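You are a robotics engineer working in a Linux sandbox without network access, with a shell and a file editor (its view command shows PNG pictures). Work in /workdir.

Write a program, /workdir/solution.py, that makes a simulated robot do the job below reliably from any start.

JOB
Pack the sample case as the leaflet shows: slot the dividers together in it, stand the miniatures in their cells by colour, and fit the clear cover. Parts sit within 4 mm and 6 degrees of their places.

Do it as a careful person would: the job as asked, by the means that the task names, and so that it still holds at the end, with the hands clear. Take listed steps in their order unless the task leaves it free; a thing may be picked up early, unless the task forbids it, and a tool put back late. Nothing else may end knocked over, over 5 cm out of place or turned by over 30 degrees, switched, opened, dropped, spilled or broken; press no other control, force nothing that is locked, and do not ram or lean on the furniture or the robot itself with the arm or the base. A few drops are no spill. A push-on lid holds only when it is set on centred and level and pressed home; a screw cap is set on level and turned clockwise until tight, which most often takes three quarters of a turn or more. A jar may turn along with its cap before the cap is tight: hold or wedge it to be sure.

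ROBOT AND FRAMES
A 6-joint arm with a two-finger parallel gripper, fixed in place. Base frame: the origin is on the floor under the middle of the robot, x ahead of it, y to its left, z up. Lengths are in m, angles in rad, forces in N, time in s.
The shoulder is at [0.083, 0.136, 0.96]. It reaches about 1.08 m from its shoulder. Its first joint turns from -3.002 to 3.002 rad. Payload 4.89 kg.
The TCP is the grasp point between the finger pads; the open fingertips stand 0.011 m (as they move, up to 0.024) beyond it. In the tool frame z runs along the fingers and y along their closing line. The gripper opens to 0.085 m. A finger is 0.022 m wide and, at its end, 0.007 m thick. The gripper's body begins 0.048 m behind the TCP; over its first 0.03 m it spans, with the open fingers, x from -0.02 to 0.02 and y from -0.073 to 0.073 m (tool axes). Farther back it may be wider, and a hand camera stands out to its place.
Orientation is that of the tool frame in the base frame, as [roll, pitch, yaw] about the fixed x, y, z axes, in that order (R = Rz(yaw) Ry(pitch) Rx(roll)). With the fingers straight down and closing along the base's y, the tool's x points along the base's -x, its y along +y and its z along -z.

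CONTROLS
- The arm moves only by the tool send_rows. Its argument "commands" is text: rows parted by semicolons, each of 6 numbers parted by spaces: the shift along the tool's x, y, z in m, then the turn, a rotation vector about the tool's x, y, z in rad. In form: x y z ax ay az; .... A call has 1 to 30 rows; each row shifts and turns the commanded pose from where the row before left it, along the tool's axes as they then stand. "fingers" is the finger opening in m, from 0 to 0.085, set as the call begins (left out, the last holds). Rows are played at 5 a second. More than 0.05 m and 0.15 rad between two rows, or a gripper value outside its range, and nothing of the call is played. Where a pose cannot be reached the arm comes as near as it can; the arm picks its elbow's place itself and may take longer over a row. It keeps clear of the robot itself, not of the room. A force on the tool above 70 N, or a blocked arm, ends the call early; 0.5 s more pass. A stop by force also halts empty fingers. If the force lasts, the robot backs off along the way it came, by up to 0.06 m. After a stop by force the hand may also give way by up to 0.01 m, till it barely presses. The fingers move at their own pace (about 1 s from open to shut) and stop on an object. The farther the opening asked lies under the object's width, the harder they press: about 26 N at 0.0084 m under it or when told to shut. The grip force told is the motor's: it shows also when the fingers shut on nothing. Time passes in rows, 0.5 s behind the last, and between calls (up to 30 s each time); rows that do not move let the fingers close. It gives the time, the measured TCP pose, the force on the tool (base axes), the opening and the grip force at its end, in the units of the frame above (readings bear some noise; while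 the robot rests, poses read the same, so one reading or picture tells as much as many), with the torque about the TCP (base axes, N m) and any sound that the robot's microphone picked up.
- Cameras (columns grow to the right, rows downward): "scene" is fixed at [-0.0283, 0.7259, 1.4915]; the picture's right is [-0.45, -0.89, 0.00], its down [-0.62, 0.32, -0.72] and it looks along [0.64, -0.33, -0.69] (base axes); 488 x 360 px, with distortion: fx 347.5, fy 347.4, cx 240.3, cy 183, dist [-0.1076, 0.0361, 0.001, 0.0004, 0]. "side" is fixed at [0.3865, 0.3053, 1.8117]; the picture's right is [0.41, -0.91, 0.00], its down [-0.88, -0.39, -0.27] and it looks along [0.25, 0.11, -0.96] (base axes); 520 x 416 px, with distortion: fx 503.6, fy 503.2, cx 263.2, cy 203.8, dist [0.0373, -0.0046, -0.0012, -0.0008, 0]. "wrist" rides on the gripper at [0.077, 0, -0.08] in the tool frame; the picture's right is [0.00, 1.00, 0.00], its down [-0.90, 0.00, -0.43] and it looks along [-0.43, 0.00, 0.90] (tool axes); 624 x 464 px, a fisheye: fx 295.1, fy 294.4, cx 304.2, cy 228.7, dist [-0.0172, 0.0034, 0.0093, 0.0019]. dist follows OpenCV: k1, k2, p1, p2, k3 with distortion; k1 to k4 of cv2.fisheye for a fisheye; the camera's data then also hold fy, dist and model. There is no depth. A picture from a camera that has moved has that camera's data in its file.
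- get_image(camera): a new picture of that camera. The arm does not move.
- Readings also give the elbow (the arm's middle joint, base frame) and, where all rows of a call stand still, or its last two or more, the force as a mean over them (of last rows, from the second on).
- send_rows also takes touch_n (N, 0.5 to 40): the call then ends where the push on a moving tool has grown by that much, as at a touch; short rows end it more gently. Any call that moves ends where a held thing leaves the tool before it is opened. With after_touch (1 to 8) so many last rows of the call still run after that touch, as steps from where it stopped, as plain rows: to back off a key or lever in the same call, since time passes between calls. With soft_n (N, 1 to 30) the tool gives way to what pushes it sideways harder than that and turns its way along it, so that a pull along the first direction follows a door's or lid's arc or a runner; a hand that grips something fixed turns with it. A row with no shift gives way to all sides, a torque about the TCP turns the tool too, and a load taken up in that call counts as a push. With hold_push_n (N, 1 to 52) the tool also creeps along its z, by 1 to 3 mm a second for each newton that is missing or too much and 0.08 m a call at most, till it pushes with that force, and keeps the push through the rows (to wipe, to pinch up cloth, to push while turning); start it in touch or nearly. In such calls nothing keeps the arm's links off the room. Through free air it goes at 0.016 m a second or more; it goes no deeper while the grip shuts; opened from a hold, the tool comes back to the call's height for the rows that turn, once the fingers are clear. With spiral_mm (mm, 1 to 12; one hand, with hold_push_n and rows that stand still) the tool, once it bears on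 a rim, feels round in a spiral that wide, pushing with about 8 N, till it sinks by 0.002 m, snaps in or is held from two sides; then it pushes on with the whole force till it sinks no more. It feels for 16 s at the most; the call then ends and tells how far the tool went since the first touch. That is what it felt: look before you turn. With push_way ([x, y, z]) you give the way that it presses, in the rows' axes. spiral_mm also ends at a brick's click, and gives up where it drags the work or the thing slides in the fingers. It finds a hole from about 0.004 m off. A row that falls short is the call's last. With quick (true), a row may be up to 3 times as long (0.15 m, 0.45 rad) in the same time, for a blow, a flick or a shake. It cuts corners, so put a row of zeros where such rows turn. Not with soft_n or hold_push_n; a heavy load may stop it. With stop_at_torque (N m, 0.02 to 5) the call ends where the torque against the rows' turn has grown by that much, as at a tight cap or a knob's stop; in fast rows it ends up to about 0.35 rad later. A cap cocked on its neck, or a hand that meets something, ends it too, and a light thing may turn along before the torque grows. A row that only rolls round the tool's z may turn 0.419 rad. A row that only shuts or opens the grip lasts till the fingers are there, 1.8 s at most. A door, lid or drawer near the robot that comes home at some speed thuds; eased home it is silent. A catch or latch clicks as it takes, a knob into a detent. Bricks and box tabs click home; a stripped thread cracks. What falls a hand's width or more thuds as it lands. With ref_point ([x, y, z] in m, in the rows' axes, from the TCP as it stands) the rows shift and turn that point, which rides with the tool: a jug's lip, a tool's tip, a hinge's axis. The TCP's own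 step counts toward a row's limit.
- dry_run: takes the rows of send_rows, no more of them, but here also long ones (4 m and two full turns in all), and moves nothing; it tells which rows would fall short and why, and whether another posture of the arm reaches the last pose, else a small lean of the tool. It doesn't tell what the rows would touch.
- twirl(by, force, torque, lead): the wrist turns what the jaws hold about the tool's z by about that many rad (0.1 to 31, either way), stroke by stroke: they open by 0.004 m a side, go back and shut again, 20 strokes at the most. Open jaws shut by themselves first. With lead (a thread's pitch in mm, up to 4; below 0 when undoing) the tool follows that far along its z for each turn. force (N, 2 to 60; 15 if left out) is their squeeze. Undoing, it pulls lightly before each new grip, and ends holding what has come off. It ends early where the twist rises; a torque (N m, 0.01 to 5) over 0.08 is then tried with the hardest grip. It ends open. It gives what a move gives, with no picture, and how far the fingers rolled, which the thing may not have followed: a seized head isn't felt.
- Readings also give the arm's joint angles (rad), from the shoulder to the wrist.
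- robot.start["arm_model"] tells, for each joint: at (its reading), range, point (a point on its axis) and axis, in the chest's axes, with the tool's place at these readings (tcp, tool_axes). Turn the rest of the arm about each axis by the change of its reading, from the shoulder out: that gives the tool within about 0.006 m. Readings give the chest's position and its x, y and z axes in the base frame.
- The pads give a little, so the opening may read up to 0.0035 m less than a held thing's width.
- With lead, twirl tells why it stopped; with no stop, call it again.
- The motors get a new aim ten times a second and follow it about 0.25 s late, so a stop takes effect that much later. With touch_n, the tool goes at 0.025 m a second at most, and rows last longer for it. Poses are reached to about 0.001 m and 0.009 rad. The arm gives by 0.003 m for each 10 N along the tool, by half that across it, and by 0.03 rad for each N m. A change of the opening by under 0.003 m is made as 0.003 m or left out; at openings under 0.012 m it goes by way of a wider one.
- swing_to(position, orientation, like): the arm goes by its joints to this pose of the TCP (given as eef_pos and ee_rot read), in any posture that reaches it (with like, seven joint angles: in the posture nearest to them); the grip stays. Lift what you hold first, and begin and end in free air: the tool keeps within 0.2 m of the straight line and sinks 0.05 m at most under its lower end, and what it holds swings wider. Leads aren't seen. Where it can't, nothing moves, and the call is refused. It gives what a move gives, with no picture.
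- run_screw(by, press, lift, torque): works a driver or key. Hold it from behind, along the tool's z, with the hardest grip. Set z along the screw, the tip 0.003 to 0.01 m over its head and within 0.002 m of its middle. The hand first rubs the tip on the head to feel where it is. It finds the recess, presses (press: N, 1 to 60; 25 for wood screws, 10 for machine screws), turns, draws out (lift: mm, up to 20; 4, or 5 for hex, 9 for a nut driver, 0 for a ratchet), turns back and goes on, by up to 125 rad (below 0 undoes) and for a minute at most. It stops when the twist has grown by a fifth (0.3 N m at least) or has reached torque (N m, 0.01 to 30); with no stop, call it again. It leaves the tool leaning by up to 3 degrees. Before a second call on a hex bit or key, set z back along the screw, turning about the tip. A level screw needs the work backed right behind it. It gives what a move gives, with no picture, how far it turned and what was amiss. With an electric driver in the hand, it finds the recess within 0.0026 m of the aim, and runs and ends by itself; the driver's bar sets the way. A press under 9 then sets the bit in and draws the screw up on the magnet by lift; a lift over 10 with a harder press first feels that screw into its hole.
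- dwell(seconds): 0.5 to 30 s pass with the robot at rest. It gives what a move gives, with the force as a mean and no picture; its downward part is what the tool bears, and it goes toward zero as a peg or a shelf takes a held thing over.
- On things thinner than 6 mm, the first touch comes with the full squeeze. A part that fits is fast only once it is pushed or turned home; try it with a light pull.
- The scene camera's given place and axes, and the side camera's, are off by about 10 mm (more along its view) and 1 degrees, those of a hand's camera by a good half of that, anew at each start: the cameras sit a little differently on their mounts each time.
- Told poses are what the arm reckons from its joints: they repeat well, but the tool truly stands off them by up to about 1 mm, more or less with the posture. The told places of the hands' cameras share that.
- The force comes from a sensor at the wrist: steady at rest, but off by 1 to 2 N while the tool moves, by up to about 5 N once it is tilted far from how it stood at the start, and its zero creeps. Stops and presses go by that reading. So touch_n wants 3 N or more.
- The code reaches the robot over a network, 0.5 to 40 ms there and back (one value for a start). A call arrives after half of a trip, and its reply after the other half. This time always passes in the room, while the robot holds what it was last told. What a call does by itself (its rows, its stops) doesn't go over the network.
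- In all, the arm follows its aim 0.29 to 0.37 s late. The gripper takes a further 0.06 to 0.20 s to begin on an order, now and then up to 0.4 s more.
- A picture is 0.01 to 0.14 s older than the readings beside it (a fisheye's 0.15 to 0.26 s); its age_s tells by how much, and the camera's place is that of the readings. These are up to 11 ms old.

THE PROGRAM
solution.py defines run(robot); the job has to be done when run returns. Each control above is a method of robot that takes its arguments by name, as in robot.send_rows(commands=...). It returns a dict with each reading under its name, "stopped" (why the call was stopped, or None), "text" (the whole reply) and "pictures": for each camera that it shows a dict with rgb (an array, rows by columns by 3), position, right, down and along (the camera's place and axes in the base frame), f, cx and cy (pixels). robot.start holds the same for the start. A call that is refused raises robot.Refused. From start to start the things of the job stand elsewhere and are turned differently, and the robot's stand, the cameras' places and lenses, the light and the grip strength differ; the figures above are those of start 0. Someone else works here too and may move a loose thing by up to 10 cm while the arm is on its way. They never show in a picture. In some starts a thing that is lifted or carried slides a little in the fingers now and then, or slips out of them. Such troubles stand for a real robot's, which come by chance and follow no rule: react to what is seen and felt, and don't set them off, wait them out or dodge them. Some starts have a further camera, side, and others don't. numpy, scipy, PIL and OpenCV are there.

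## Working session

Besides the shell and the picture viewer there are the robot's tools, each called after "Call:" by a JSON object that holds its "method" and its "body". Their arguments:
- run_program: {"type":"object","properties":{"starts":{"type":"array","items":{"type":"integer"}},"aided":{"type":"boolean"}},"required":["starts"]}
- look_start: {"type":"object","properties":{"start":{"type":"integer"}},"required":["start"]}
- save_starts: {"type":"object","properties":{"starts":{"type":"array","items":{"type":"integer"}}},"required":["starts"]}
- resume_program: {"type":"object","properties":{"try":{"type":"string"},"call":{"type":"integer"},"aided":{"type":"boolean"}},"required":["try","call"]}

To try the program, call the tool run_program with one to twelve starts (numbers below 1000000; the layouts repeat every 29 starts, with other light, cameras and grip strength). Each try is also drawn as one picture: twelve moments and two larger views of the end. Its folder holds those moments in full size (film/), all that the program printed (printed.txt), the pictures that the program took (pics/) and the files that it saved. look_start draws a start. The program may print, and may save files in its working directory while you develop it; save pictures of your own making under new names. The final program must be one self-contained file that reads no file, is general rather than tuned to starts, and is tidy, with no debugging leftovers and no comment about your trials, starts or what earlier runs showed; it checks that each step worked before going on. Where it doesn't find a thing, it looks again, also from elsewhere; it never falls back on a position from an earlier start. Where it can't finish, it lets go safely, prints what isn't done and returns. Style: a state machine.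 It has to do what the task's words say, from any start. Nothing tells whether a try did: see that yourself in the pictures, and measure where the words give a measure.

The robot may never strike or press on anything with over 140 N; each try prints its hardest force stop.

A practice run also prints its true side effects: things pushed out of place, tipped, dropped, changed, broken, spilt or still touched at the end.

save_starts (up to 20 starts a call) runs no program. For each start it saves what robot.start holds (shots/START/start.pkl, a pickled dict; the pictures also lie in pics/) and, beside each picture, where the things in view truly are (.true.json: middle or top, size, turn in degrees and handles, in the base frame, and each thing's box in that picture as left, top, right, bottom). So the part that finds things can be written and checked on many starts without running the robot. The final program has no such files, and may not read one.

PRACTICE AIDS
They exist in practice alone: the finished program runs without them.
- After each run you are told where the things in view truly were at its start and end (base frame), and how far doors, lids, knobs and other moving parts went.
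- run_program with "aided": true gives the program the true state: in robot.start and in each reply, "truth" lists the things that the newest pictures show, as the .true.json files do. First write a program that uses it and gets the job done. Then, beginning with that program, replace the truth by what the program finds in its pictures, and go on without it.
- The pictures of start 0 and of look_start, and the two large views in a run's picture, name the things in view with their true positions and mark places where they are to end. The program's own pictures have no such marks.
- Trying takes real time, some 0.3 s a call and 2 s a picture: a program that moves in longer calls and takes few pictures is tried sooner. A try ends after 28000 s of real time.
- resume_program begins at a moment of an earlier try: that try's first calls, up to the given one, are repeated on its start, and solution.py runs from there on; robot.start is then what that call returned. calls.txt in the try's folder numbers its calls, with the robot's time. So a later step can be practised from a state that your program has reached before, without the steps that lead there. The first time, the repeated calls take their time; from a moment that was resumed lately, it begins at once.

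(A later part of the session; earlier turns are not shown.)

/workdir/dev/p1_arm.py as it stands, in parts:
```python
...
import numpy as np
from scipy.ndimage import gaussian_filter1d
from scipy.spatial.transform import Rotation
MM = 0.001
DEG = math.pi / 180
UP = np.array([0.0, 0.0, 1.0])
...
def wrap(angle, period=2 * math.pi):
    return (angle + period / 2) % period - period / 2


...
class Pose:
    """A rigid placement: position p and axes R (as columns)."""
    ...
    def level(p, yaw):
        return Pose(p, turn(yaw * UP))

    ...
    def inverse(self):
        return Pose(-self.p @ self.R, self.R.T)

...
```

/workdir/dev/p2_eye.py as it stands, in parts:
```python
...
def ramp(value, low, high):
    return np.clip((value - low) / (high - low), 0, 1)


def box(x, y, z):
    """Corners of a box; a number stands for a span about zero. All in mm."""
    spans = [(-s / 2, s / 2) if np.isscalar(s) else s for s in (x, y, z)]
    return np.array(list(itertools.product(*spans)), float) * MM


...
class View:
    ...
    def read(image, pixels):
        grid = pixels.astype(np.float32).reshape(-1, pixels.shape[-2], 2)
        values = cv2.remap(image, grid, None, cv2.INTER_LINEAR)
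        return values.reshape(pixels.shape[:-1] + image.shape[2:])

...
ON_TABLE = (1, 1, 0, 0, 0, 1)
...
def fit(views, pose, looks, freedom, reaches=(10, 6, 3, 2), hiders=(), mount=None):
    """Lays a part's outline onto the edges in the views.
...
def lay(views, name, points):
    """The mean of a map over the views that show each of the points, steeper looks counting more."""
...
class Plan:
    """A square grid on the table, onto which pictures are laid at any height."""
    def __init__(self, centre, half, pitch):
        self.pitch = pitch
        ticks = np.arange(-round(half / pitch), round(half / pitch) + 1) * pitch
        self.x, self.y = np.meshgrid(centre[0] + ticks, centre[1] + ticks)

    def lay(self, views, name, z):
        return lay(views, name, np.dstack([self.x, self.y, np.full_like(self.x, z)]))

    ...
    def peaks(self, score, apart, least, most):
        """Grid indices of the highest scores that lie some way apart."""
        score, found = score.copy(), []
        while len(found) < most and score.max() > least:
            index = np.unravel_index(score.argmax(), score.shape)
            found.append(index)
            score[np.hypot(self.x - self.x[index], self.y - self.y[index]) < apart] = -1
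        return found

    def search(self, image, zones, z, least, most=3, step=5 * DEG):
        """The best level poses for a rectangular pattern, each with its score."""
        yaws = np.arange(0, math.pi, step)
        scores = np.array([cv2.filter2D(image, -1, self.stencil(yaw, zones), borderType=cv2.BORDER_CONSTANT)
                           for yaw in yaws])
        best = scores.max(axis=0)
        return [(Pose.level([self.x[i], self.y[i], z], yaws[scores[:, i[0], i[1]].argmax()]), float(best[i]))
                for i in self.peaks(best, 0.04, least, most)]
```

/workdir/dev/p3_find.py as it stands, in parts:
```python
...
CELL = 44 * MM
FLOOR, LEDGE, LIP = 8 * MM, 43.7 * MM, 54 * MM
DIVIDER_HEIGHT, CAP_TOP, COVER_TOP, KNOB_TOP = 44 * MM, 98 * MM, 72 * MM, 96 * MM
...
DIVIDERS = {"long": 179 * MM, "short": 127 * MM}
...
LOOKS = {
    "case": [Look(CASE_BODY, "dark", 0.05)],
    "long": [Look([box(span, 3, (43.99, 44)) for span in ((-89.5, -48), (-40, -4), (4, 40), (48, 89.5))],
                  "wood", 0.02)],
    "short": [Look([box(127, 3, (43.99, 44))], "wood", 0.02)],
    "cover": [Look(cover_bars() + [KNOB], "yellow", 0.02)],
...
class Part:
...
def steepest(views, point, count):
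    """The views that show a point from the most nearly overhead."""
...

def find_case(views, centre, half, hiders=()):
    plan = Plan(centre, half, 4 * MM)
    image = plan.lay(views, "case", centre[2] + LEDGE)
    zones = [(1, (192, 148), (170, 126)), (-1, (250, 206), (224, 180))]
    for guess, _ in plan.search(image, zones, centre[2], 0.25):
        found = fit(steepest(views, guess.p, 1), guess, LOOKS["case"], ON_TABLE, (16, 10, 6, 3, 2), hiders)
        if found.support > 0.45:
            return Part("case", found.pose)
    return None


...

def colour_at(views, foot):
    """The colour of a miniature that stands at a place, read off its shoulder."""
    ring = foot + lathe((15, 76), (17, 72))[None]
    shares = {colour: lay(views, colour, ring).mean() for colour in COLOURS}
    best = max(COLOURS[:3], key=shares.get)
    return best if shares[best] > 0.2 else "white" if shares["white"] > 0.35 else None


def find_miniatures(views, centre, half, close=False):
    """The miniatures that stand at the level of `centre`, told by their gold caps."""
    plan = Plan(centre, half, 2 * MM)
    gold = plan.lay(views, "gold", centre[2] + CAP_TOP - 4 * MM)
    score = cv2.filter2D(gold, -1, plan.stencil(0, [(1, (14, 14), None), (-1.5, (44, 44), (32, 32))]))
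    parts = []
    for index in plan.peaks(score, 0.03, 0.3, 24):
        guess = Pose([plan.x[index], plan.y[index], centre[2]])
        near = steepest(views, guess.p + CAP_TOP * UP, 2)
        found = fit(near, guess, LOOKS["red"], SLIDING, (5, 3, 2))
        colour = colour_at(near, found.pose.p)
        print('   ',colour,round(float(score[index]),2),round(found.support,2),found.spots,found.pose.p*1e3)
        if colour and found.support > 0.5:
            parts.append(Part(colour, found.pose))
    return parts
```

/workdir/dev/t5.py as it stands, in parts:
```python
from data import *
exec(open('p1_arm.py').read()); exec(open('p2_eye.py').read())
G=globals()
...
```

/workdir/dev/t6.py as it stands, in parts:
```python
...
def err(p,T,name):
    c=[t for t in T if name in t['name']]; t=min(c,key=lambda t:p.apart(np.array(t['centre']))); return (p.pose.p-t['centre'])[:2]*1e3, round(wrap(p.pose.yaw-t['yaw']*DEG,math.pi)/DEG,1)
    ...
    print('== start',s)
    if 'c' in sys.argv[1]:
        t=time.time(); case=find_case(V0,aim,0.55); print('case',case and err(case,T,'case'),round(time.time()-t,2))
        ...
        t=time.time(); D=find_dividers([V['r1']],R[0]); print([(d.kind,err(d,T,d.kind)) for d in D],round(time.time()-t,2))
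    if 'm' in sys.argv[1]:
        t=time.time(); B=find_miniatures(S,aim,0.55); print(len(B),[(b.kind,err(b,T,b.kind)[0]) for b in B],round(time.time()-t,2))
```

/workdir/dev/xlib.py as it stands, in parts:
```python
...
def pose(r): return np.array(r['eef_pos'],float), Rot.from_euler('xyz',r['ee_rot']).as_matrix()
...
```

View /workdir/tmp/a.png

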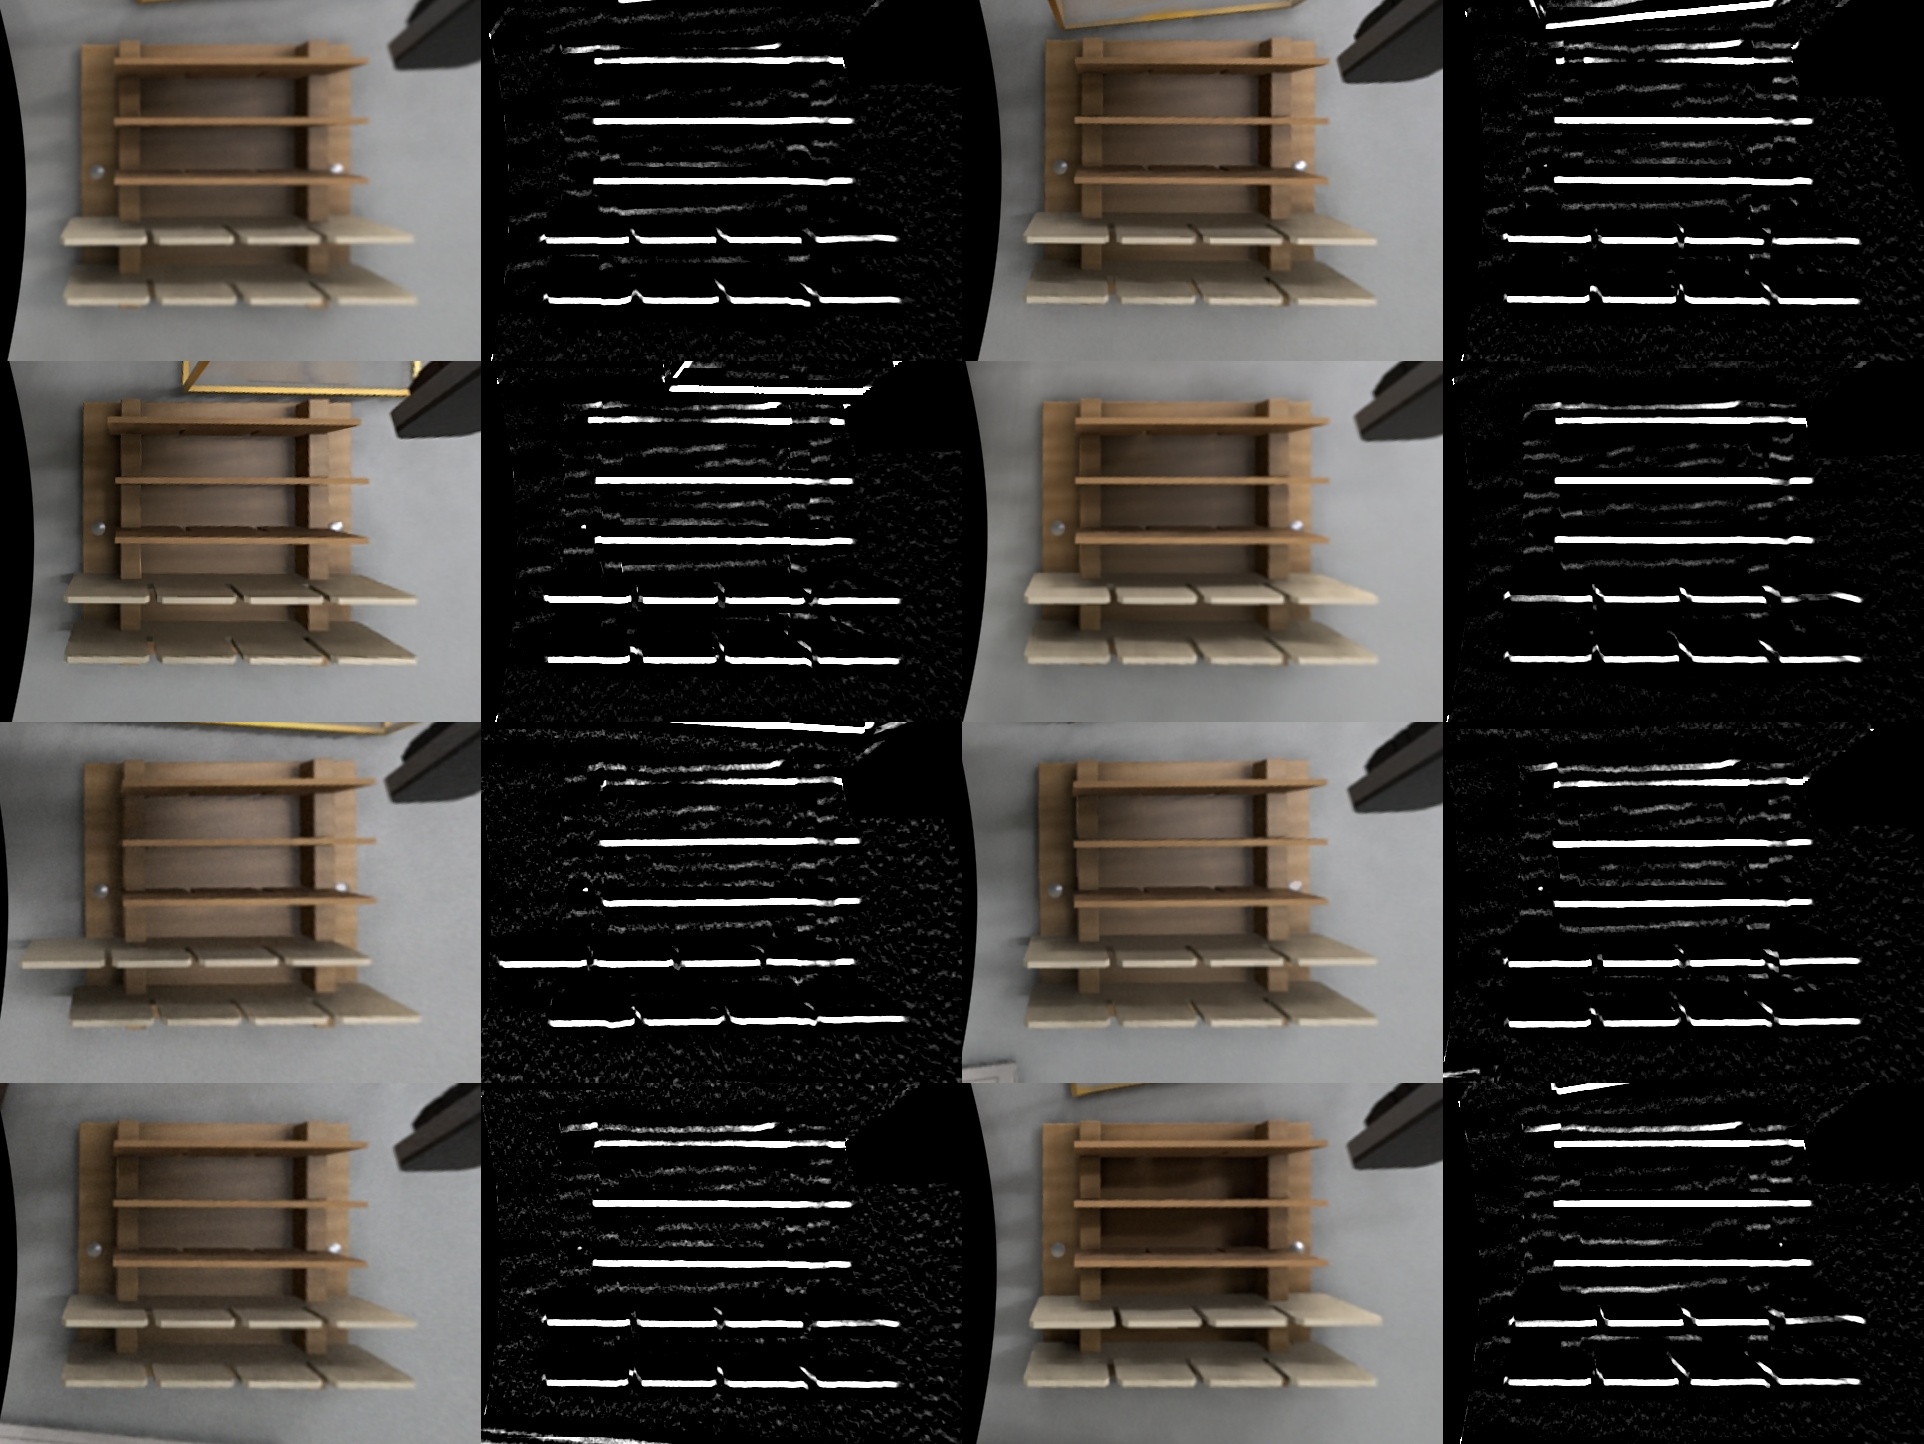

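```bash
cd /workdir/dev; python3 - <<'E'
s=open('p3_find.py').read()
a=s.index('def find_case('); b=s.index('def colour_at(')
s=s[:a]+'''def guess_cases(views, centre, half):
    """Likely poses of the case: dark brown frames with none of that brown around them."""
    plan = Plan(centre, half, 4 * MM)
    zones = [(1, (192, 148), (170, 126)), (-1, (250, 206), (224, 180))]
    return plan.search(plan.lay(views, "case", LEDGE), zones, 0.25)


def find_case(views, centre, half, hiders=()):
    for guess in guess_cases(views, centre, half):
        found = fit(steepest(views, guess.p, 2), guess, LOOKS["case"], ON_TABLE, (14, 8, 4, 3, 2), hiders)
        if found.support > 0.55:
            return Part("case", found.pose)
    return None


def find_cover(views, centre, half):
    """The cover, told by the gold frame around its top."""
    plan = Plan(centre, half, 2.5 * MM)
    zones = [(1, (196, 152), (188, 144)), (-0.5, (180, 136), (160, 116)), (-0.5, (224, 180), (204, 160))]
    for guess in plan.search(plan.lay(views, "brass", COVER_TOP - MM), zones, 0.12, step=3 * DEG):
        found = fit(steepest(views, guess.p, 2), guess, LOOKS["cover"], ON_TABLE, (6, 4, 3, 2))
        print('   cover',round(found.support,2))
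        if found.support > 0.35:
            return Part("cover", found.pose)
    return None


def guess_racks(views, centre, half, case):
    """Likely poses of the rack: squares of tan or cream wood."""
    plan = Plan(centre, half, 5 * MM)
    wood = np.maximum(plan.lay(views, "tan", 0.02), plan.lay(views, "cream", 0.02))
    wood[np.hypot(plan.x - case.p[0], plan.y - case.p[1]) < 0.1] = 0
    return plan.search(wood, [(1, (160, 160), None), (-1.5, (240, 240), (205, 205))], 0.25)


def strips(views, foot, along, across):
    """How much each spot of a grid (mm), a divider's height above `foot`, looks like a divider's top edge."""
    x, y = np.meshgrid(along * MM, across * MM)
    middle, left, right = (lay(views, "wood", foot(np.dstack([x, y + aside, 0 * x + DIVIDER_HEIGHT])))
                           for aside in (0, 3.5 * MM, -3.5 * MM))
    return ramp(middle - np.maximum(left, right), 0.01, 0.07)


def find_slots(views, rack):
    """The five slots of the rack, told by the comb that the dividers in them make."""
    across, best, slots = np.arange(-100, 101), 0.5, []
    for yaw in rack.yaw + np.add.outer([0, 90], np.arange(-12, 13)).ravel() * DEG:
        foot = Pose.level(rack.p + RACK_FLOOR * UP, yaw)
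        lines = maximum_filter1d(strips(views, foot, np.arange(-48, 49, 4), across).mean(axis=1), 3)
        comb = np.mean([lines[k:k + 81] for k in range(0, 121, 30)], axis=0)
        if comb.max() > best:
            best, first = comb.max(), across[comb.argmax()]
            slots = [foot @ Pose([0, (first + 30 * k) * MM, 0]) for k in range(5)]
    print('   comb',round(best,2))
    return slots


def find_divider(views, slot, hiders=()):
    """The divider that stands in or near a slot."""
    along, across, best = np.arange(-150, 151), np.arange(-5, 5.1, 0.5), (0.2, None, None)
    kind = "long" if np.median(lay(views, "cream", slot(box(60, 0, (44, 44))[None]))) > 0.3 else "short"
    spans = np.abs(np.arange(-100, 101))
    pattern = np.where((spans < DIVIDERS[kind] / MM / 2) & ((kind == "short") | (np.abs(wrap(spans, 44)) > 3)
                                                             | (spans > 60)), 1.0, 0.0)
    for twist in np.arange(-2, 2.1, 0.5) * DEG:
        foot = slot @ Pose.level((0, 0, 0), twist)
        match = cv2.matchTemplate(strips(views, foot, along, across) - 0.4, np.float32(pattern[None] / pattern.sum()),
                                  cv2.TM_CCORR)
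        row, column = np.unravel_index(match.argmax(), match.shape)
        if match.max() > best[0]:
            best = match.max(), kind, foot @ Pose([along[column + 100] * MM, across[row] * MM, 0])
    if best[1] is None:
        return None
    found = fit(views, best[2], LOOKS[kind], (0.01, 0.01, 0, 0, 0, 0.05), (4, 3, 2), hiders)
    print('   ',kind,round(float(best[0]),2),round(found.support,2),(best[2].inverse()@found.pose).p*1e3)
    return Part(kind, found.pose) if found.support > 0.4 else None


'''+s[b:]
s=s.replace('FLOOR, LEDGE, LIP = 8 * MM,','RACK_FLOOR, FLOOR, LEDGE, LIP = 6 * MM, 8 * MM,').replace('plan.lay(views, "gold", centre[2] + CAP_TOP - 4 * MM)','plan.lay(views, "gold", CAP_TOP - 4 * MM)')
open('p3_find.py','w').write(s)
s=open('p2_eye.py').read()
s=s.replace('''        self.pitch = pitch
''','''        self.pitch, self.z = pitch, centre[2]
''').replace('''centre[1] + ticks)
''','''centre[1] + ticks)
        self.inside = np.hypot(self.x - centre[0], self.y - centre[1]) <= half
''').replace('''    def lay(self, views, name, z):
        return lay(views, name, np.dstack([self.x, self.y, np.full_like(self.x, z)]))''','''    def lay(self, views, name, height):
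        return lay(views, name, np.dstack([self.x, self.y, np.full_like(self.x, self.z + height)]))''')
s=s.replace('score, found = score.copy(), []','score, found = np.where(self.inside, score, -1), []')
s=s.replace('def search(self, image, zones, z, least','def search(self, image, zones, least').replace('The best level poses for a rectangular pattern, each with its score.','The best level poses for a rectangular pattern.')
s=s.replace('''        best = scores.max(axis=0)
        return [(Pose.level([self.x[i], self.y[i], z], yaws[scores[:, i[0], i[1]].argmax()]), float(best[i]))
                for i in self.peaks(best, 0.04, least, most)]''','''        return [Pose.level([self.x[i], self.y[i], self.z], yaws[scores[:, i[0], i[1]].argmax()])
                for i in self.peaks(scores.max(axis=0), 0.06, least, most)]''')
open('p2_eye.py','w').write(s)
s=open('p1_arm.py').read()
s=s.replace('import gaussian_filter1d','import gaussian_filter1d, maximum_filter1d')
open('p1_arm.py','w').write(s)
s=open('t6.py').read()
a=s.index("    if 'c' in"); b=s.index("    if 'm' in")
s=s[:a]+'''    case=find_case(S,aim,0.55)
    if 'c' in sys.argv[1]:
        print('guess',[err(Part('case',g),T,'case') for g in guess_cases(V0,aim,0.55)],'case',case and err(case,T,'case'))
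        t=time.time(); k=find_cover(S,aim,0.6); print('cover',k and (k.pose.p*1e3,k.pose.yaw/DEG),round(time.time()-t,2))
    if 'r' in sys.argv[1]:
        t=time.time(); R=guess_racks(S,aim,0.55,case.pose); D=[t for t in T if 'divider' in t['name']]; rc=np.mean([t['centre'] for t in D],0)
        print('racks',[((r.p-rc)[:2]*1e3,round(r.yaw/DEG)) for r in R],round(time.time()-t,2))
        for n in sys.argv[2:]:
            t=time.time(); D=[find_divider([V[n]],x) for x in find_slots([V[n]],R[0])]; print(n,[d and (d.kind,err(d,T,d.kind)) for d in D],round(time.time()-t,2))
'''+s[b:]
open('t6.py','w').write(s)
E
python3 t6.py cr r1 | sed 's/array//g'
```

```text
== start 2
guess [(([ 6.21, -5.55]), -1.0), (([-13.79,  54.45]), -1.0), (([ 26.21, -65.55]), -1.0)] case (([ 1.23, -0.05]), -0.2)
   cover 0.74
cover (([741.24, 119.23, 740.83]), 129.5179513780857) 0.87
racks [(([-11.79,  -4.95]), 35), (([-781.79,  380.05]), 55), (([-756.79,  435.05]), 25)] 0.15
   comb 0.94
    long 0.58 0.88 [ 0.29 -0.19  0.  ]
    long 0.6 0.92 [-0.44 -0.96  0.  ]
    short 0.6 1.0 [1.7  0.78 0.  ]
    short 0.6 0.97 [-0.22  0.24  0.  ]
    short 0.58 1.0 [-1.28 -0.17  0.  ]
r1 [('long', (([ 0.29, -0.55]), -0.1)), ('long', (([ 1.02, -0.02]), -0.4)), ('short', (([0.56, 0.31]), -0.2)), ('short', (([0.28, 0.16]), -0.4)), ('short', (([ 0.09, -0.13]), -0.1))] 0.23
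== start 6
guess [(([-2.5 , -3.01]), 2.0), (([-42.5 ,  44.99]), 2.0), (([ 57.5 , -71.01]), 7.0)] case (([-0.07,  1.11]), 0.7)
   cover 0.69
cover (([706.21, 155.5 , 740.88]), 39.23343886335674) 0.68
racks [(([-10.1 ,  -4.81]), 45), (([-790.1 ,  400.19]), 55), (([-755.1 ,  460.19]), 60)] 0.14
   comb 0.9
    long 0.59 0.96 [-0.3  -1.18  0.  ]
    long 0.6 0.96 [-0.51 -0.68  0.  ]
    short 0.6 1.0 [0.79 0.31 0.  ]
    short 0.6 0.97 [-0.34  0.81  0.  ]
    short 0.31 0.78 [0.03 0.23 0.  ]
r1 [('long', (([-0.17,  0.66]), 0.4)), ('long', (([-0.21,  0.31]), 0.3)), ('short', (([-0.69,  0.27]), 0.3)), ('short', (([ 0.21, -0.02]), 0.3)), ('short', (([-5.16,  6.03]), 0.2))] 0.22
== start 10
guess [(([-2.96,  1.16]), 0.0), (([ 57.04, -14.84]), 0.0), (([-62.96,  17.16]), 0.0)] case (([0.09, 0.63]), -0.0)
   cover 0.74
cover (([723.22, 148.82, 740.71]), 46.16932341127022) 0.79
racks [(([-6.56, -0.64]), 45), (([ 33.44, -45.64]), 40), (([18.44, 54.36]), 70)] 0.15
   comb 0.91
    long 0.58 0.95 [-0.13 -0.55  0.  ]
    long 0.59 0.97 [ 0.03 -1.14  0.  ]
    short 0.6 1.0 [0.01 0.39 0.  ]
    short 0.6 0.97 [-0.64  0.72  0.  ]
    short 0.42 0.84 [ 0.7  -0.26  0.  ]
r1 [('long', (([-0.75, -0.7 ]), 0.2)), ('long', (([ 0.36, -0.1 ]), 0.2)), ('short', (([-0.2 , -0.02]), 0.2)), ('short', (([-0.23, -0.29]), 0.2)), ('short', (([-0.11, -0.78]), 0.6))] 0.22
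== start 15
guess [(([3.49, 0.35]), -1.0), (([-40.51,  44.35]), -1.0), (([ 47.49, -43.65]), -1.0)] case (([ 0.64, -0.44]), -0.3)
   cover 0.75
cover (([745.71, 233.33, 741.18]), 134.2349053599253) 0.77
racks [(([-4.31, -1.45]), 45), (([-689.31,  538.55]), 45), (([-804.31,  348.55]), 45)] 0.14
   comb 0.95
    long 0.58 0.92 [ 0.8  -1.07  0.  ]
    long 0.43 0.8 [ 0.08 -1.18  0.  ]
    short 0.6 0.97 [1.09 0.39 0.  ]
    short 0.58 0.98 [1.52 0.83 0.  ]
    short 0.59 1.0 [-1.04 -0.27  0.  ]
r1 [('long', (([-0.07, -0.17]), 0.1)), ('long', (([-0.05, -0.49]), 0.1)), ('short', (([-0.67, -0.41]), -0.1)), ('short', (([-0.77, -0.64]), 0.0)), ('short', (([0.16, 0.16]), 0.0))] 0.23
== start 18
guess [(([ 1.51, -4.67]), -3.0), (([ 169.51, -148.67]), -13.0), (([33.51, 47.33]), 2.0)] case (([-0.03, -0.33]), -0.7)
   cover 0.63
cover (([731.24, 214.91, 740.5 ]), 138.34733952867802) 0.79
racks [(([ -8.89, -12.27]), 45), (([16.11, 42.73]), 70), (([-723.89,  392.73]), 15)] 0.15
   comb 0.92
    long 0.6 0.92 [-0.25  0.03  0.  ]
    long 0.6 0.94 [-1.6  -0.48  0.  ]
    short 0.6 0.98 [0.74 0.38 0.  ]
    short 0.58 0.97 [-1.22  0.26  0.  ]
    short 0.32 0.74 [ 0.03 -0.5   0.  ]
r1 [('long', (([0.04, 0.1 ]), -0.7)), ('long', (([0.12, 0.03]), -0.6)), ('short', (([-1.56,  0.07]), -0.5)), ('short', (([-0.73,  0.96]), -0.5)), ('short', (([-3.73,  3.97]), -0.5))] 0.23
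== start 19
guess [(([-1.69,  8.14]), 0.0), (([-61.69,  -7.86]), 0.0), (([58.31, 20.14]), 0.0)] case (([-0.11, -0.42]), -0.7)
   cover 0.57
cover (([649.12, 127.08, 740.86]), 123.45886549130256) 0.79
racks [(([-5.49, -0.66]), 45), (([-45.49, -45.66]), 45), (([-770.49,  324.34]), 30)] 0.15
   comb 0.95
    long 0.59 0.96 [-0.54 -0.72  0.  ]
    long 0.59 0.95 [ 0.1  -0.74  0.  ]
    short 0.6 1.0 [0.35 0.32 0.  ]
    short 0.59 0.98 [0.98 0.69 0.  ]
    short 0.59 0.97 [-0.24 -0.36  0.  ]
r1 [('long', (([0.66, 0.3 ]), -0.5)), ('long', (([0.35, 0.22]), -0.6)), ('short', (([-0.46,  0.51]), -0.5)), ('short', (([-0.71,  0.47]), -0.4)), ('short', (([-0.11,  1.5 ]), -0.5))] 0.23
== start 24
guess [(([0.23, 3.92]), -2.0), (([-23.77, -52.08]), 3.0), (([40.23, 71.92]), -2.0)] case (([-0.58,  0.13]), -0.2)
   cover 0.7
cover (([720.14, 203.69, 740.93]), 129.99173651806598) 0.77
racks [(([3.83, 7.12]), 45), (([-51.17, -17.88]), 20), (([-791.17,  367.12]), 55)] 0.14
   comb 0.94
    long 0.59 0.95 [ 0.57 -1.13  0.  ]
    long 0.59 0.93 [-0.68 -1.09  0.  ]
    short 0.6 0.99 [0.87 0.51 0.  ]
    short 0.6 1.0 [0.72 0.41 0.  ]
    short 0.59 1.0 [-1.53 -0.12  0.  ]
r1 [('long', (([0.18, 0.42]), 0.3)), ('long', (([0.11, 0.01]), 0.2)), ('short', (([0.44, 0.11]), 0.2)), ('short', (([ 0.37, -0.16]), 0.3)), ('short', (([0.37, 0.48]), 0.2))] 0.23
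== start 7
guess [(([-5.71, -2.7 ]), 0.0), (([ 18.29, -58.7 ]), 0.0), (([-29.71,  53.3 ]), 5.0)] case (([ 1.24, -0.79]), 0.3)
   cover 0.81
cover (([762.77, 241.75, 739.71]), 125.15907588594222) 0.78
racks [(([-9.91, -7.1 ]), 40), (([-869.91,  392.9 ]), 35), (([-699.91,  532.9 ]), 40)] 0.15
   comb 0.94
    long 0.59 0.94 [-0.07 -0.9   0.  ]
    long 0.5 0.88 [-0.5  -1.16  0.  ]
    short 0.6 0.98 [ 0.47 -0.1   0.  ]
    short 0.6 1.0 [1.09 0.34 0.  ]
    short 0.58 1.0 [-0.45  0.29  0.  ]
r1 [('long', (([ 0.43, -0.14]), -0.1)), ('long', (([ 0.44, -0.3 ]), -0.5)), ('short', (([-0.24, -0.1 ]), -0.1)), ('short', (([-0.46, -0.19]), -0.2)), ('short', (([0.41, 0.58]), -0.2))] 0.23
```

```bash
cd /workdir/dev; python3 - <<'E'
s=open('p3_find.py').read()
a=s.index('def find_divider('); b=s.index('def colour_at(')
s=s[:a]+'''def find_divider(views, slot, hiders=()):
    """The divider that stands in or near a slot; a long one has notches in its top edge."""
    along, across, spans = np.arange(-150, 151), np.arange(-5, 5.1, 0.5), np.abs(np.arange(-100, 101))
    patterns = {"short": spans < 64, "long": (spans < 90) & (spans > 3) & (np.abs(spans - 44) > 3)}
    best, guess = 30, None
    for twist in np.arange(-2, 2.1, 0.5) * DEG:
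        foot = slot @ Pose.level((0, 0, 0), twist)
        edge = strips(views, foot, along, across) - 0.4
        for kind, pattern in patterns.items():
            match = cv2.matchTemplate(edge, np.float32(pattern[None]), cv2.TM_CCORR)
            row, column = np.unravel_index(match.argmax(), match.shape)
            if match.max() > best:
                best, guess = match.max(), Part(kind, foot @ Pose([along[column + 100] * MM, across[row] * MM, 0]))
    if guess is None:
        return None
    found = fit(views, guess.pose, LOOKS[guess.kind], (0.01, 0.01, 0, 0, 0, 0.05), (4, 3, 2), hiders)
    return Part(guess.kind, found.pose) if found.support > 0.4 else None


'''+s[b:]
open('p3_find.py','w').write(s)
E
python3 t6.py r r0 k0 s0 | sed 's/array//g' | grep -v racks| cut -c1-220; python3 t6.py m | sed 's/array//g' | cut -c1-420
```

```text
== start 2
   comb 0.96
r0 [('long', (([ 0.28, -1.75]), 0.3)), ('long', (([ 1.16, -0.15]), 0.3)), ('short', (([ 0.4 , -0.38]), 0.1)), ('short', (([ 0.41, -0.25]), -0.1)), ('short', (([ 0.35, -0.32]), -0.1))] 0.21
   comb 0.87
k0 [('long', (([-0.77, -2.18]), -0.2)), ('long', (([ 1.94, -1.44]), 0.5)), ('short', (([ 0.36, -0.9 ]), -0.1)), ('short', (([1.43, 0.36]), 0.1)), ('short', (([-1.63,  2.77]), 0.0))] 0.2
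   comb 0.96
s0 [('long', (([ 0.3 , -3.77]), -0.2)), ('long', (([ 0.83, -2.4 ]), 0.0)), ('short', (([ 0.97, -0.46]), 1.7)), ('short', (([0.01, 1.59]), 0.0)), ('short', (([ 0.54, -0.47]), 1.0))] 0.2
== start 6
   comb 0.95
r0 [('long', (([ 0.34, -0.44]), 0.3)), ('long', (([ 0.71, -1.33]), 0.5)), ('short', (([-0.77, -0.1 ]), 0.3)), ('short', (([ 0.07, -0.28]), 0.3)), ('short', (([-0.02,  0.42]), 0.4))] 0.21
   comb 0.93
k0 [('long', (([-1.75,  1.84]), 0.2)), ('long', (([-1.51,  1.89]), 0.8)), ('short', (([-1.88,  0.99]), 0.3)), ('short', (([-0.84,  0.93]), 0.1)), ('short', (([-1.21,  1.88]), 0.3))] 0.21
   comb 0.96
s0 [('long', (([-0.91,  0.34]), 0.1)), ('long', (([-1.  ,  0.24]), 0.2)), ('short', (([-1.13,  1.54]), 1.2)), ('short', (([0.61, 0.24]), 1.2)), ('short', (([ 2.53, -0.66]), 0.4))] 0.21
== start 10
   comb 0.96
r0 [('long', (([-0.44, -1.3 ]), 0.2)), ('long', (([ 0.5 , -0.48]), 0.2)), ('short', (([ 0.03, -0.45]), 0.1)), ('short', (([ 0.1 , -0.69]), 0.2)), ('short', (([-0.37, -0.75]), 0.7))] 0.22
   comb 0.94
k0 [('short', (([58.63, 24.85]), 0.3)), ('long', (([-0.63, -0.48]), 0.3)), ('short', (([-0.76, -0.73]), 0.2)), ('short', (([-0.76, -1.09]), 0.3)), ('short', (([-1.04, -1.31]), 0.7))] 0.21
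   comb 0.96
s0 [('long', (([ 0.63, -0.52]), 0.1)), ('long', (([ 0.3, -0.2]), 0.0)), ('short', (([-0.5 ,  0.07]), -0.1)), ('short', (([-0.42,  0.45]), 0.3)), ('short', (([-5.05,  4.02]), 0.9))] 0.22
== start 15
   comb 0.86
r0 [('long', (([0.39, 1.05]), 0.5)), ('long', (([ 2.52, -1.51]), 0.2)), ('short', (([ 0.1, -0.8]), 0.1)), ('short', (([ 0.21, -0.87]), 0.2)), ('short', (([ 1.21, -0.02]), 0.1))] 0.22
   comb 0.68
k0 [('short', (([39.21, 46.48]), 1.3)), ('short', (([ 4.32, 37.66]), -1.0)), ('short', (([-1.16, -0.22]), -0.0)), ('short', (([-0.87, -0.29]), 0.2)), None] 0.2
   comb 0.91
s0 [('long', (([ 2.52, -0.27]), 0.2)), ('long', (([ 1.19, -1.6 ]), 0.9)), ('short', (([0.68, 0.76]), 0.2)), ('short', (([-0.99,  1.88]), 0.2)), ('short', (([ 0.3 , -0.14]), 1.1))] 0.21
== start 18
   comb 0.96
r0 [('long', (([ 0.57, -1.58]), -1.4)), ('long', (([-0.74, -0.17]), -0.6)), ('short', (([-1.28, -1.07]), -0.7)), ('short', (([-0.35, -0.28]), -0.6)), ('short', (([-0.77, -0.18]), -0.6))] 0.21
   comb 0.96
k0 [('long', (([ 1.59, -1.29]), -0.6)), ('long', (([ 2.08, -1.94]), -0.6)), ('short', (([ 0.27, -1.58]), -0.5)), ('short', (([ 0.78, -0.22]), -0.7)), ('short', (([ 0.77, -0.54]), -0.5))] 0.22
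   comb 0.95
s0 [('long', (([ 1.02, -2.77]), -0.8)), ('long', (([ 0.79, -1.27]), -1.4)), ('short', (([-1.76, -1.17]), -0.5)), ('short', (([-0.17,  0.4 ]), 0.7)), ('short', (([-1.38,  2.03]), -0.2))] 0.22
== start 19
   comb 0.96
r0 [('long', (([ 2.34, -2.3 ]), -0.6)), ('long', (([ 0.79, -1.1 ]), -0.4)), ('short', (([ 0.09, -0.9 ]), -0.5)), ('short', (([-0.19, -0.91]), -0.5)), ('short', (([0.38, 0.14]), -0.5))] 0.22
   comb 0.93
k0 [('long', (([ 1.13, -1.9 ]), -0.4)), ('long', (([ 2.08, -2.84]), -0.6)), ('short', (([ 0.39, -1.43]), -0.5)), ('short', (([ 0.39, -1.4 ]), -0.4)), ('short', (([ 1.11, -0.16]), -0.4))] 0.22
   comb 0.97
s0 [('long', (([ 0.79, -2.86]), -0.4)), ('long', (([ 2.63, -2.44]), -0.4)), ('short', (([-0.21, -2.43]), -0.4)), ('short', (([-0.09, -2.81]), -0.4)), ('short', (([-0.74, -0.14]), -0.2))] 0.21
== start 24
   comb 0.94
r0 [('long', (([-0.64,  0.79]), -0.0)), ('long', (([-0.62,  0.33]), 0.1)), ('short', (([0.19, 0.23]), 0.3)), ('short', (([0.23, 0.03]), 0.3)), ('short', (([0.09, 0.78]), 0.2))] 0.21
   comb 0.91
k0 [('long', (([-1.18,  0.83]), -0.0)), ('long', (([-0.72,  1.33]), 0.7)), ('short', (([-0.49,  0.24]), 0.1)), ('short', (([-0.35,  0.08]), 0.2)), ('short', (([-0.3 ,  1.44]), 0.3))] 0.21
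   comb 0.97
s0 [('long', (([-1.39, -0.53]), 0.0)), ('long', (([-0.08, -2.05]), -0.1)), ('short', (([-1.31, -0.04]), 0.2)), ('short', (([1.02, 0.11]), 0.1)), ('short', (([-1.9,  3.2]), -0.1))] 0.21
== start 7
   comb 0.94
r0 [('long', (([ 2.23, -1.83]), 0.4)), ('short', (([ 8.25, 33.98]), -0.6)), ('short', (([ 0.04, -0.61]), 0.1)), ('short', (([-0.39, -0.66]), -0.1)), ('short', (([0.72, 0.09]), -0.0))] 0.21
   comb 0.87
k0 [('short', (([59.14, 25.28]), 0.2)), ('short', (([ 9.42, 30.23]), -0.4)), ('short', (([-1.19, -1.63]), -0.0)), ('short', (([-0.34, -0.86]), 0.0)), ('short', (([-2.9 , -2.97]), -3.8))] 0.21
   comb 0.94
s0 [('long', (([ 3.07, -1.98]), 1.0)), ('short', (([ 9.97, 34.58]), -0.5)), ('short', (([ 2.09, -0.16]), -0.1)), ('short', (([-1.15, -0.58]), 0.2)), ('short', (([2.06, 0.21]), 0.1))] 0.21
== start 2
    red 0.96 0.58 26 [395.06 634.5  740.83]
    green 0.95 0.56 25 [363.46 705.38 740.83]
    red 0.95 0.62 26 [490.42 540.03 740.83]
    green 0.93 0.62 26 [545.15 595.29 740.83]
    white 0.91 0.82 17 [375.84 403.63 740.83]
    white 0.89 0.5 26 [393.29 530.22 740.83]
    white 0.89 0.52 23 [438.16 822.96 740.83]
    red 0.88 0.68 25 [279.6  592.92 740.83]
    blue 0.87 0.62 24 [521.05 728.34 740.83]
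    blue 0.87 0.7 23 [326.08 446.55 740.83]
    green 0.85 0.77 26 [447.77 477.98 740.83]
    blue 0.8 0.68 25 [239.84 648.29 740.83]
    white 0.4 0.42 24 [732.33 129.85 740.83]
11 [('red', ([1.06, 0.5 ])), ('green', ([ 0.46, -0.62])), ('red', ([-0.58,  0.03])), ('green', ([ 1.15, -1.71])), ('white', ([ -62.16, -421.37])), ('white', ([ 0.16, -2.04])), ('red', ([ 0.6 , -0.08])), ('blue', ([ 0.05, -1.66])), ('blue', ([0.08, 0.55])), ('green', ([-0.23, -0.02])), ('blue', ([1.84, 0.29]))] 0.28
== start 6
    green 0.97 0.71 24 [308.32 755.58 740.88]
    green 0.97 0.54 26 [387.55 461.99 740.88]
    green 0.95 0.8 25 [606.58 576.8  740.88]
    white 0.95 0.96 25 [501.48 714.78 740.88]
    white 0.95 0.73 26 [440.45 601.19 740.88]
    red 0.95 0.77 26 [385.48 637.78 740.88]
    red 0.93 0.81 26 [493.24 554.03 740.88]
    red 0.89 0.84 25 [273.17 660.88 740.88]
    blue 0.86 0.72 25 [234.43 549.87 740.88]
    blue 0.86 0.67 9 [569.19 754.16 740.88]
    white 0.78 0.62 26 [502.31 415.67 740.88]
    blue 0.77 0.85 13 [289.01 492.36 740.88]
    white 0.73 0.16 25 [705.6  158.52 740.88]
12 [('green', ([-1.68, -0.42])), ('green', ([ 1.55, -0.01])), ('green', ([-0.42,  1.8 ])), ('white', ([-0.52,  0.78])), ('white', ([ -61.55, -112.81])), ('red', ([ 0.48, -0.22])), ('red', ([-0.76,  1.03])), ('red', ([-0.83, -0.12])), ('blue', ([-0.57, -0.13])), ('blue', ([-1.81, -1.84])), ('white', ([   0.31, -298.33])), ('blue', ([ 0.01, -1.64]))] 0.28
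== start 10
    blue 0.98 1.0 13 [218.81 743.13 740.71]
    green 0.98 0.58 26 [417.41 521.16 740.71]
    green 0.98 0.85 26 [532.41 645.05 740.71]
    green 0.97 0.75 24 [280.63 674.29 740.71]
    red 0.96 0.84 25 [363.89 691.15 740.71]
    red 0.96 0.65 26 [481.35 603.4  740.71]
    red 0.95 0.68 25 [415.43 643.16 740.71]
    white 0.94 0.88 24 [414.54 753.73 740.71]
    blue 0.94 0.84 19 [247.31 528.76 740.71]
    blue 0.93 1.0 25 [468.09 712.37 740.71]
    white 0.93 1.0 25 [286.21 584.9  740.71]
    white 0.73 0.93 14 [345.04 448.1  740.71]
    white 0.34 0.4 25 [711.88 143.47 740.71]
12 [('blue', ([-0.19, -0.87])), ('green', ([0.41, 0.16])), ('green', ([-0.59,  0.05])), ('green', ([ 0.63, -0.71])), ('red', ([-0.11,  0.15])), ('red', ([ 0.35, -0.6 ])), ('red', ([0.43, 0.16])), ('white', ([-0.46, -1.27])), ('blue', ([ 0.31, -1.24])), ('blue', ([ 0.09, -0.63])), ('white', ([-128.79, -170.1 ])), ('white', ([ -69.96, -306.9 ]))] 0.27
== start 15
    green 0.97 0.75 24 [264.7  793.07 741.18]
    green 0.96 0.68 25 [535.52 705.27 741.18]
    white 0.94 0.5 10 [478.62 949.47 741.18]
    red 0.94 0.77 26 [352.22 737.94 741.18]
    green 0.93 0.71 24 [631.76 690.25 741.18]
    red 0.93 0.92 25 [492.92 567.77 741.18]
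    white 0.91 0.73 26 [346.46 592.68 741.18]
    red 0.9 0.63 19 [447.35 859.46 741.18]
    blue 0.88 0.8 25 [530.08 780.28 741.18]
    white 0.88 0.83 23 [423.48 482.33 741.18]
    blue 0.82 0.65 26 [315.6  662.42 741.18]
    blue 0.8 0.76 25 [219.67 723.21 741.18]
    white 0.78 0.29 17 [741.05 235.53 741.18]
11 [('green', ([0.7 , 0.07])), ('green', ([0.52, 0.27])), ('red', ([ 0.22, -0.06])), ('green', ([-0.24, -0.75])), ('red', ([-0.08, -0.23])), ('white', ([-132.54, -359.32])), ('red', ([0.35, 0.46])), ('blue', ([ 0.08, -0.72])), ('white', ([ -55.52, -469.67])), ('blue', ([-0.4 ,  0.42])), ('blue', ([-0.33,  0.21]))] 0.28
== start 18
    green 0.97 0.75 24 [347.44 715.78 740.5 ]
    red 0.96 0.64 25 [415.73 665.34 740.5 ]
    green 0.93 0.54 24 [506.74 721.18 740.5 ]
    red 0.91 0.44 25 [550.67 609.37 740.5 ]
    white 0.9 0.58 26 [358.46 493.23 740.5 ]
    white 0.9 0.5 22 [422.72 830.97 740.5 ]
    red 0.89 0.46 24 [256.58 684.11 740.5 ]
    blue 0.87 0.7 23 [535.64 786.44 740.5 ]
    white 0.85 0.62 24 [331.31 621.75 740.5 ]
    blue 0.83 0.54 24 [218.96 620.07 740.5 ]
    blue 0.82 0.52 25 [304.82 556.26 740.5 ]
    green 0.66 0.42 26 [449.61 557.32 740.5 ]
8 [('green', ([0.44, 1.78])), ('red', ([2.73, 0.34])), ('green', ([ 0.74, -1.82])), ('white', ([ -61.54, -337.77])), ('blue', ([ 1.64, -0.56])), ('white', ([ -88.69, -209.25])), ('blue', ([0.96, 1.07])), ('blue', ([-0.18,  1.26]))] 0.25
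== start 19
    green 0.96 0.73 26 [326.6  566.31 740.86]
    green 0.96 0.46 26 [405.34 502.1  740.86]
    red 0.93 0.54 24 [297.3  686.3  740.86]
    red 0.92 0.59 22 [143.69 678.66 740.86]
    green 0.92 0.87 15 [231.77 758.37 740.86]
    blue 0.88 0.76 25 [397.94 673.65 740.86]
    red 0.88 0.69 13 [491.96 650.82 740.86]
    blue 0.88 0.58 24 [178.2  625.87 740.86]
    white 0.88 0.64 25 [229.34 590.93 740.86]
    white 0.87 0.84 19 [434.5  740.19 740.86]
    white 0.86 0.54 26 [269.59 469.58 740.86]
    blue 0.85 0.6 25 [193.63 528.94 740.86]
11 [('green', ([0.6 , 0.31])), ('red', ([3.3, 0.3])), ('red', ([1.69, 0.66])), ('green', ([2.77, 1.37])), ('blue', ([ 1.94, -0.35])), ('red', ([ 2.96, -1.18])), ('blue', ([ 2.2 , -0.13])), ('white', ([-202.66, -148.07])), ('white', ([2.5 , 1.19])), ('white', ([-162.41, -269.42])), ('blue', ([1.63, 0.94]))] 0.27
== start 24
    green 0.97 0.6 25 [436.73 740.66 740.93]
    red 0.94 0.71 24 [283.32 762.82 740.93]
    red 0.94 0.92 26 [484.74 594.54 740.93]
    green 0.94 0.6 25 [577.01 656.32 740.93]
    white 0.94 0.62 26 [371.43 542.11 740.93]
    red 0.93 0.73 26 [457.72 677.91 740.93]
    blue 0.91 0.76 21 [622.06 751.95 740.93]
    blue 0.88 0.73 26 [391.86 623.57 740.93]
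    white 0.88 0.6 25 [254.83 603.15 740.93]
    blue 0.87 0.71 24 [191.9  651.45 740.93]
    white 0.84 0.75 8 [654.9  851.77 740.93]
    green 0.79 0.73 26 [417.36 489.93 740.93]
    white 0.65 0.46 24 [719.03 203.38 740.93]
12 [('green', ([-1.27, -0.34])), ('red', ([-0.68,  0.82])), ('red', ([-1.26,  0.54])), ('green', ([-0.99, -0.68])), ('white', ([-284.57, -303.89])), ('red', ([-1.28, -0.09])), ('blue', ([-1.94, -0.05])), ('blue', ([-1.14,  0.57])), ('white', ([-401.17, -242.85])), ('blue', ([-2.1 , -0.55])), ('white', ([-1.1 ,  5.77])), ('green', ([ 0.36, -0.07]))] 0.28
== start 7
    green 0.96 0.63 27 [491.44 435.86 739.71]
    green 0.96 0.79 24 [327.94 836.18 739.71]
    red 0.94 0.81 26 [462.88 654.81 739.71]
    red 0.93 0.76 25 [526.11 704.19 739.71]
    green 0.93 0.75 24 [593.62 737.54 739.71]
    white 0.93 0.77 26 [434.95 729.16 739.71]
    white 0.93 0.87 15 [443.16 836.71 739.71]
    red 0.92 0.54 26 [300.41 668.83 739.71]
    blue 0.92 0.83 24 [537.35 785.65 739.71]
    white 0.92 0.73 26 [430.58 468.87 739.71]
    blue 0.87 0.73 26 [418.01 594.63 739.71]
    blue 0.84 0.92 25 [226.35 722.34 739.71]
    white 0.71 0.33 21 [761.33 242.38 739.71]
12 [('green', ([ 0.44, -0.14])), ('green', ([0.94, 0.18])), ('red', ([-0.12, -0.19])), ('red', ([ 0.11, -1.81])), ('green', ([ 0.62, -1.46])), ('white', ([  -7.05, -106.84])), ('white', ([1.16, 0.71])), ('red', ([ 2.41, -1.17])), ('blue', ([ 1.35, -1.35])), ('white', ([ -11.42, -367.13])), ('blue', ([-0.99,  0.63])), ('blue', ([ 0.35, -0.66]))] 0.28
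```

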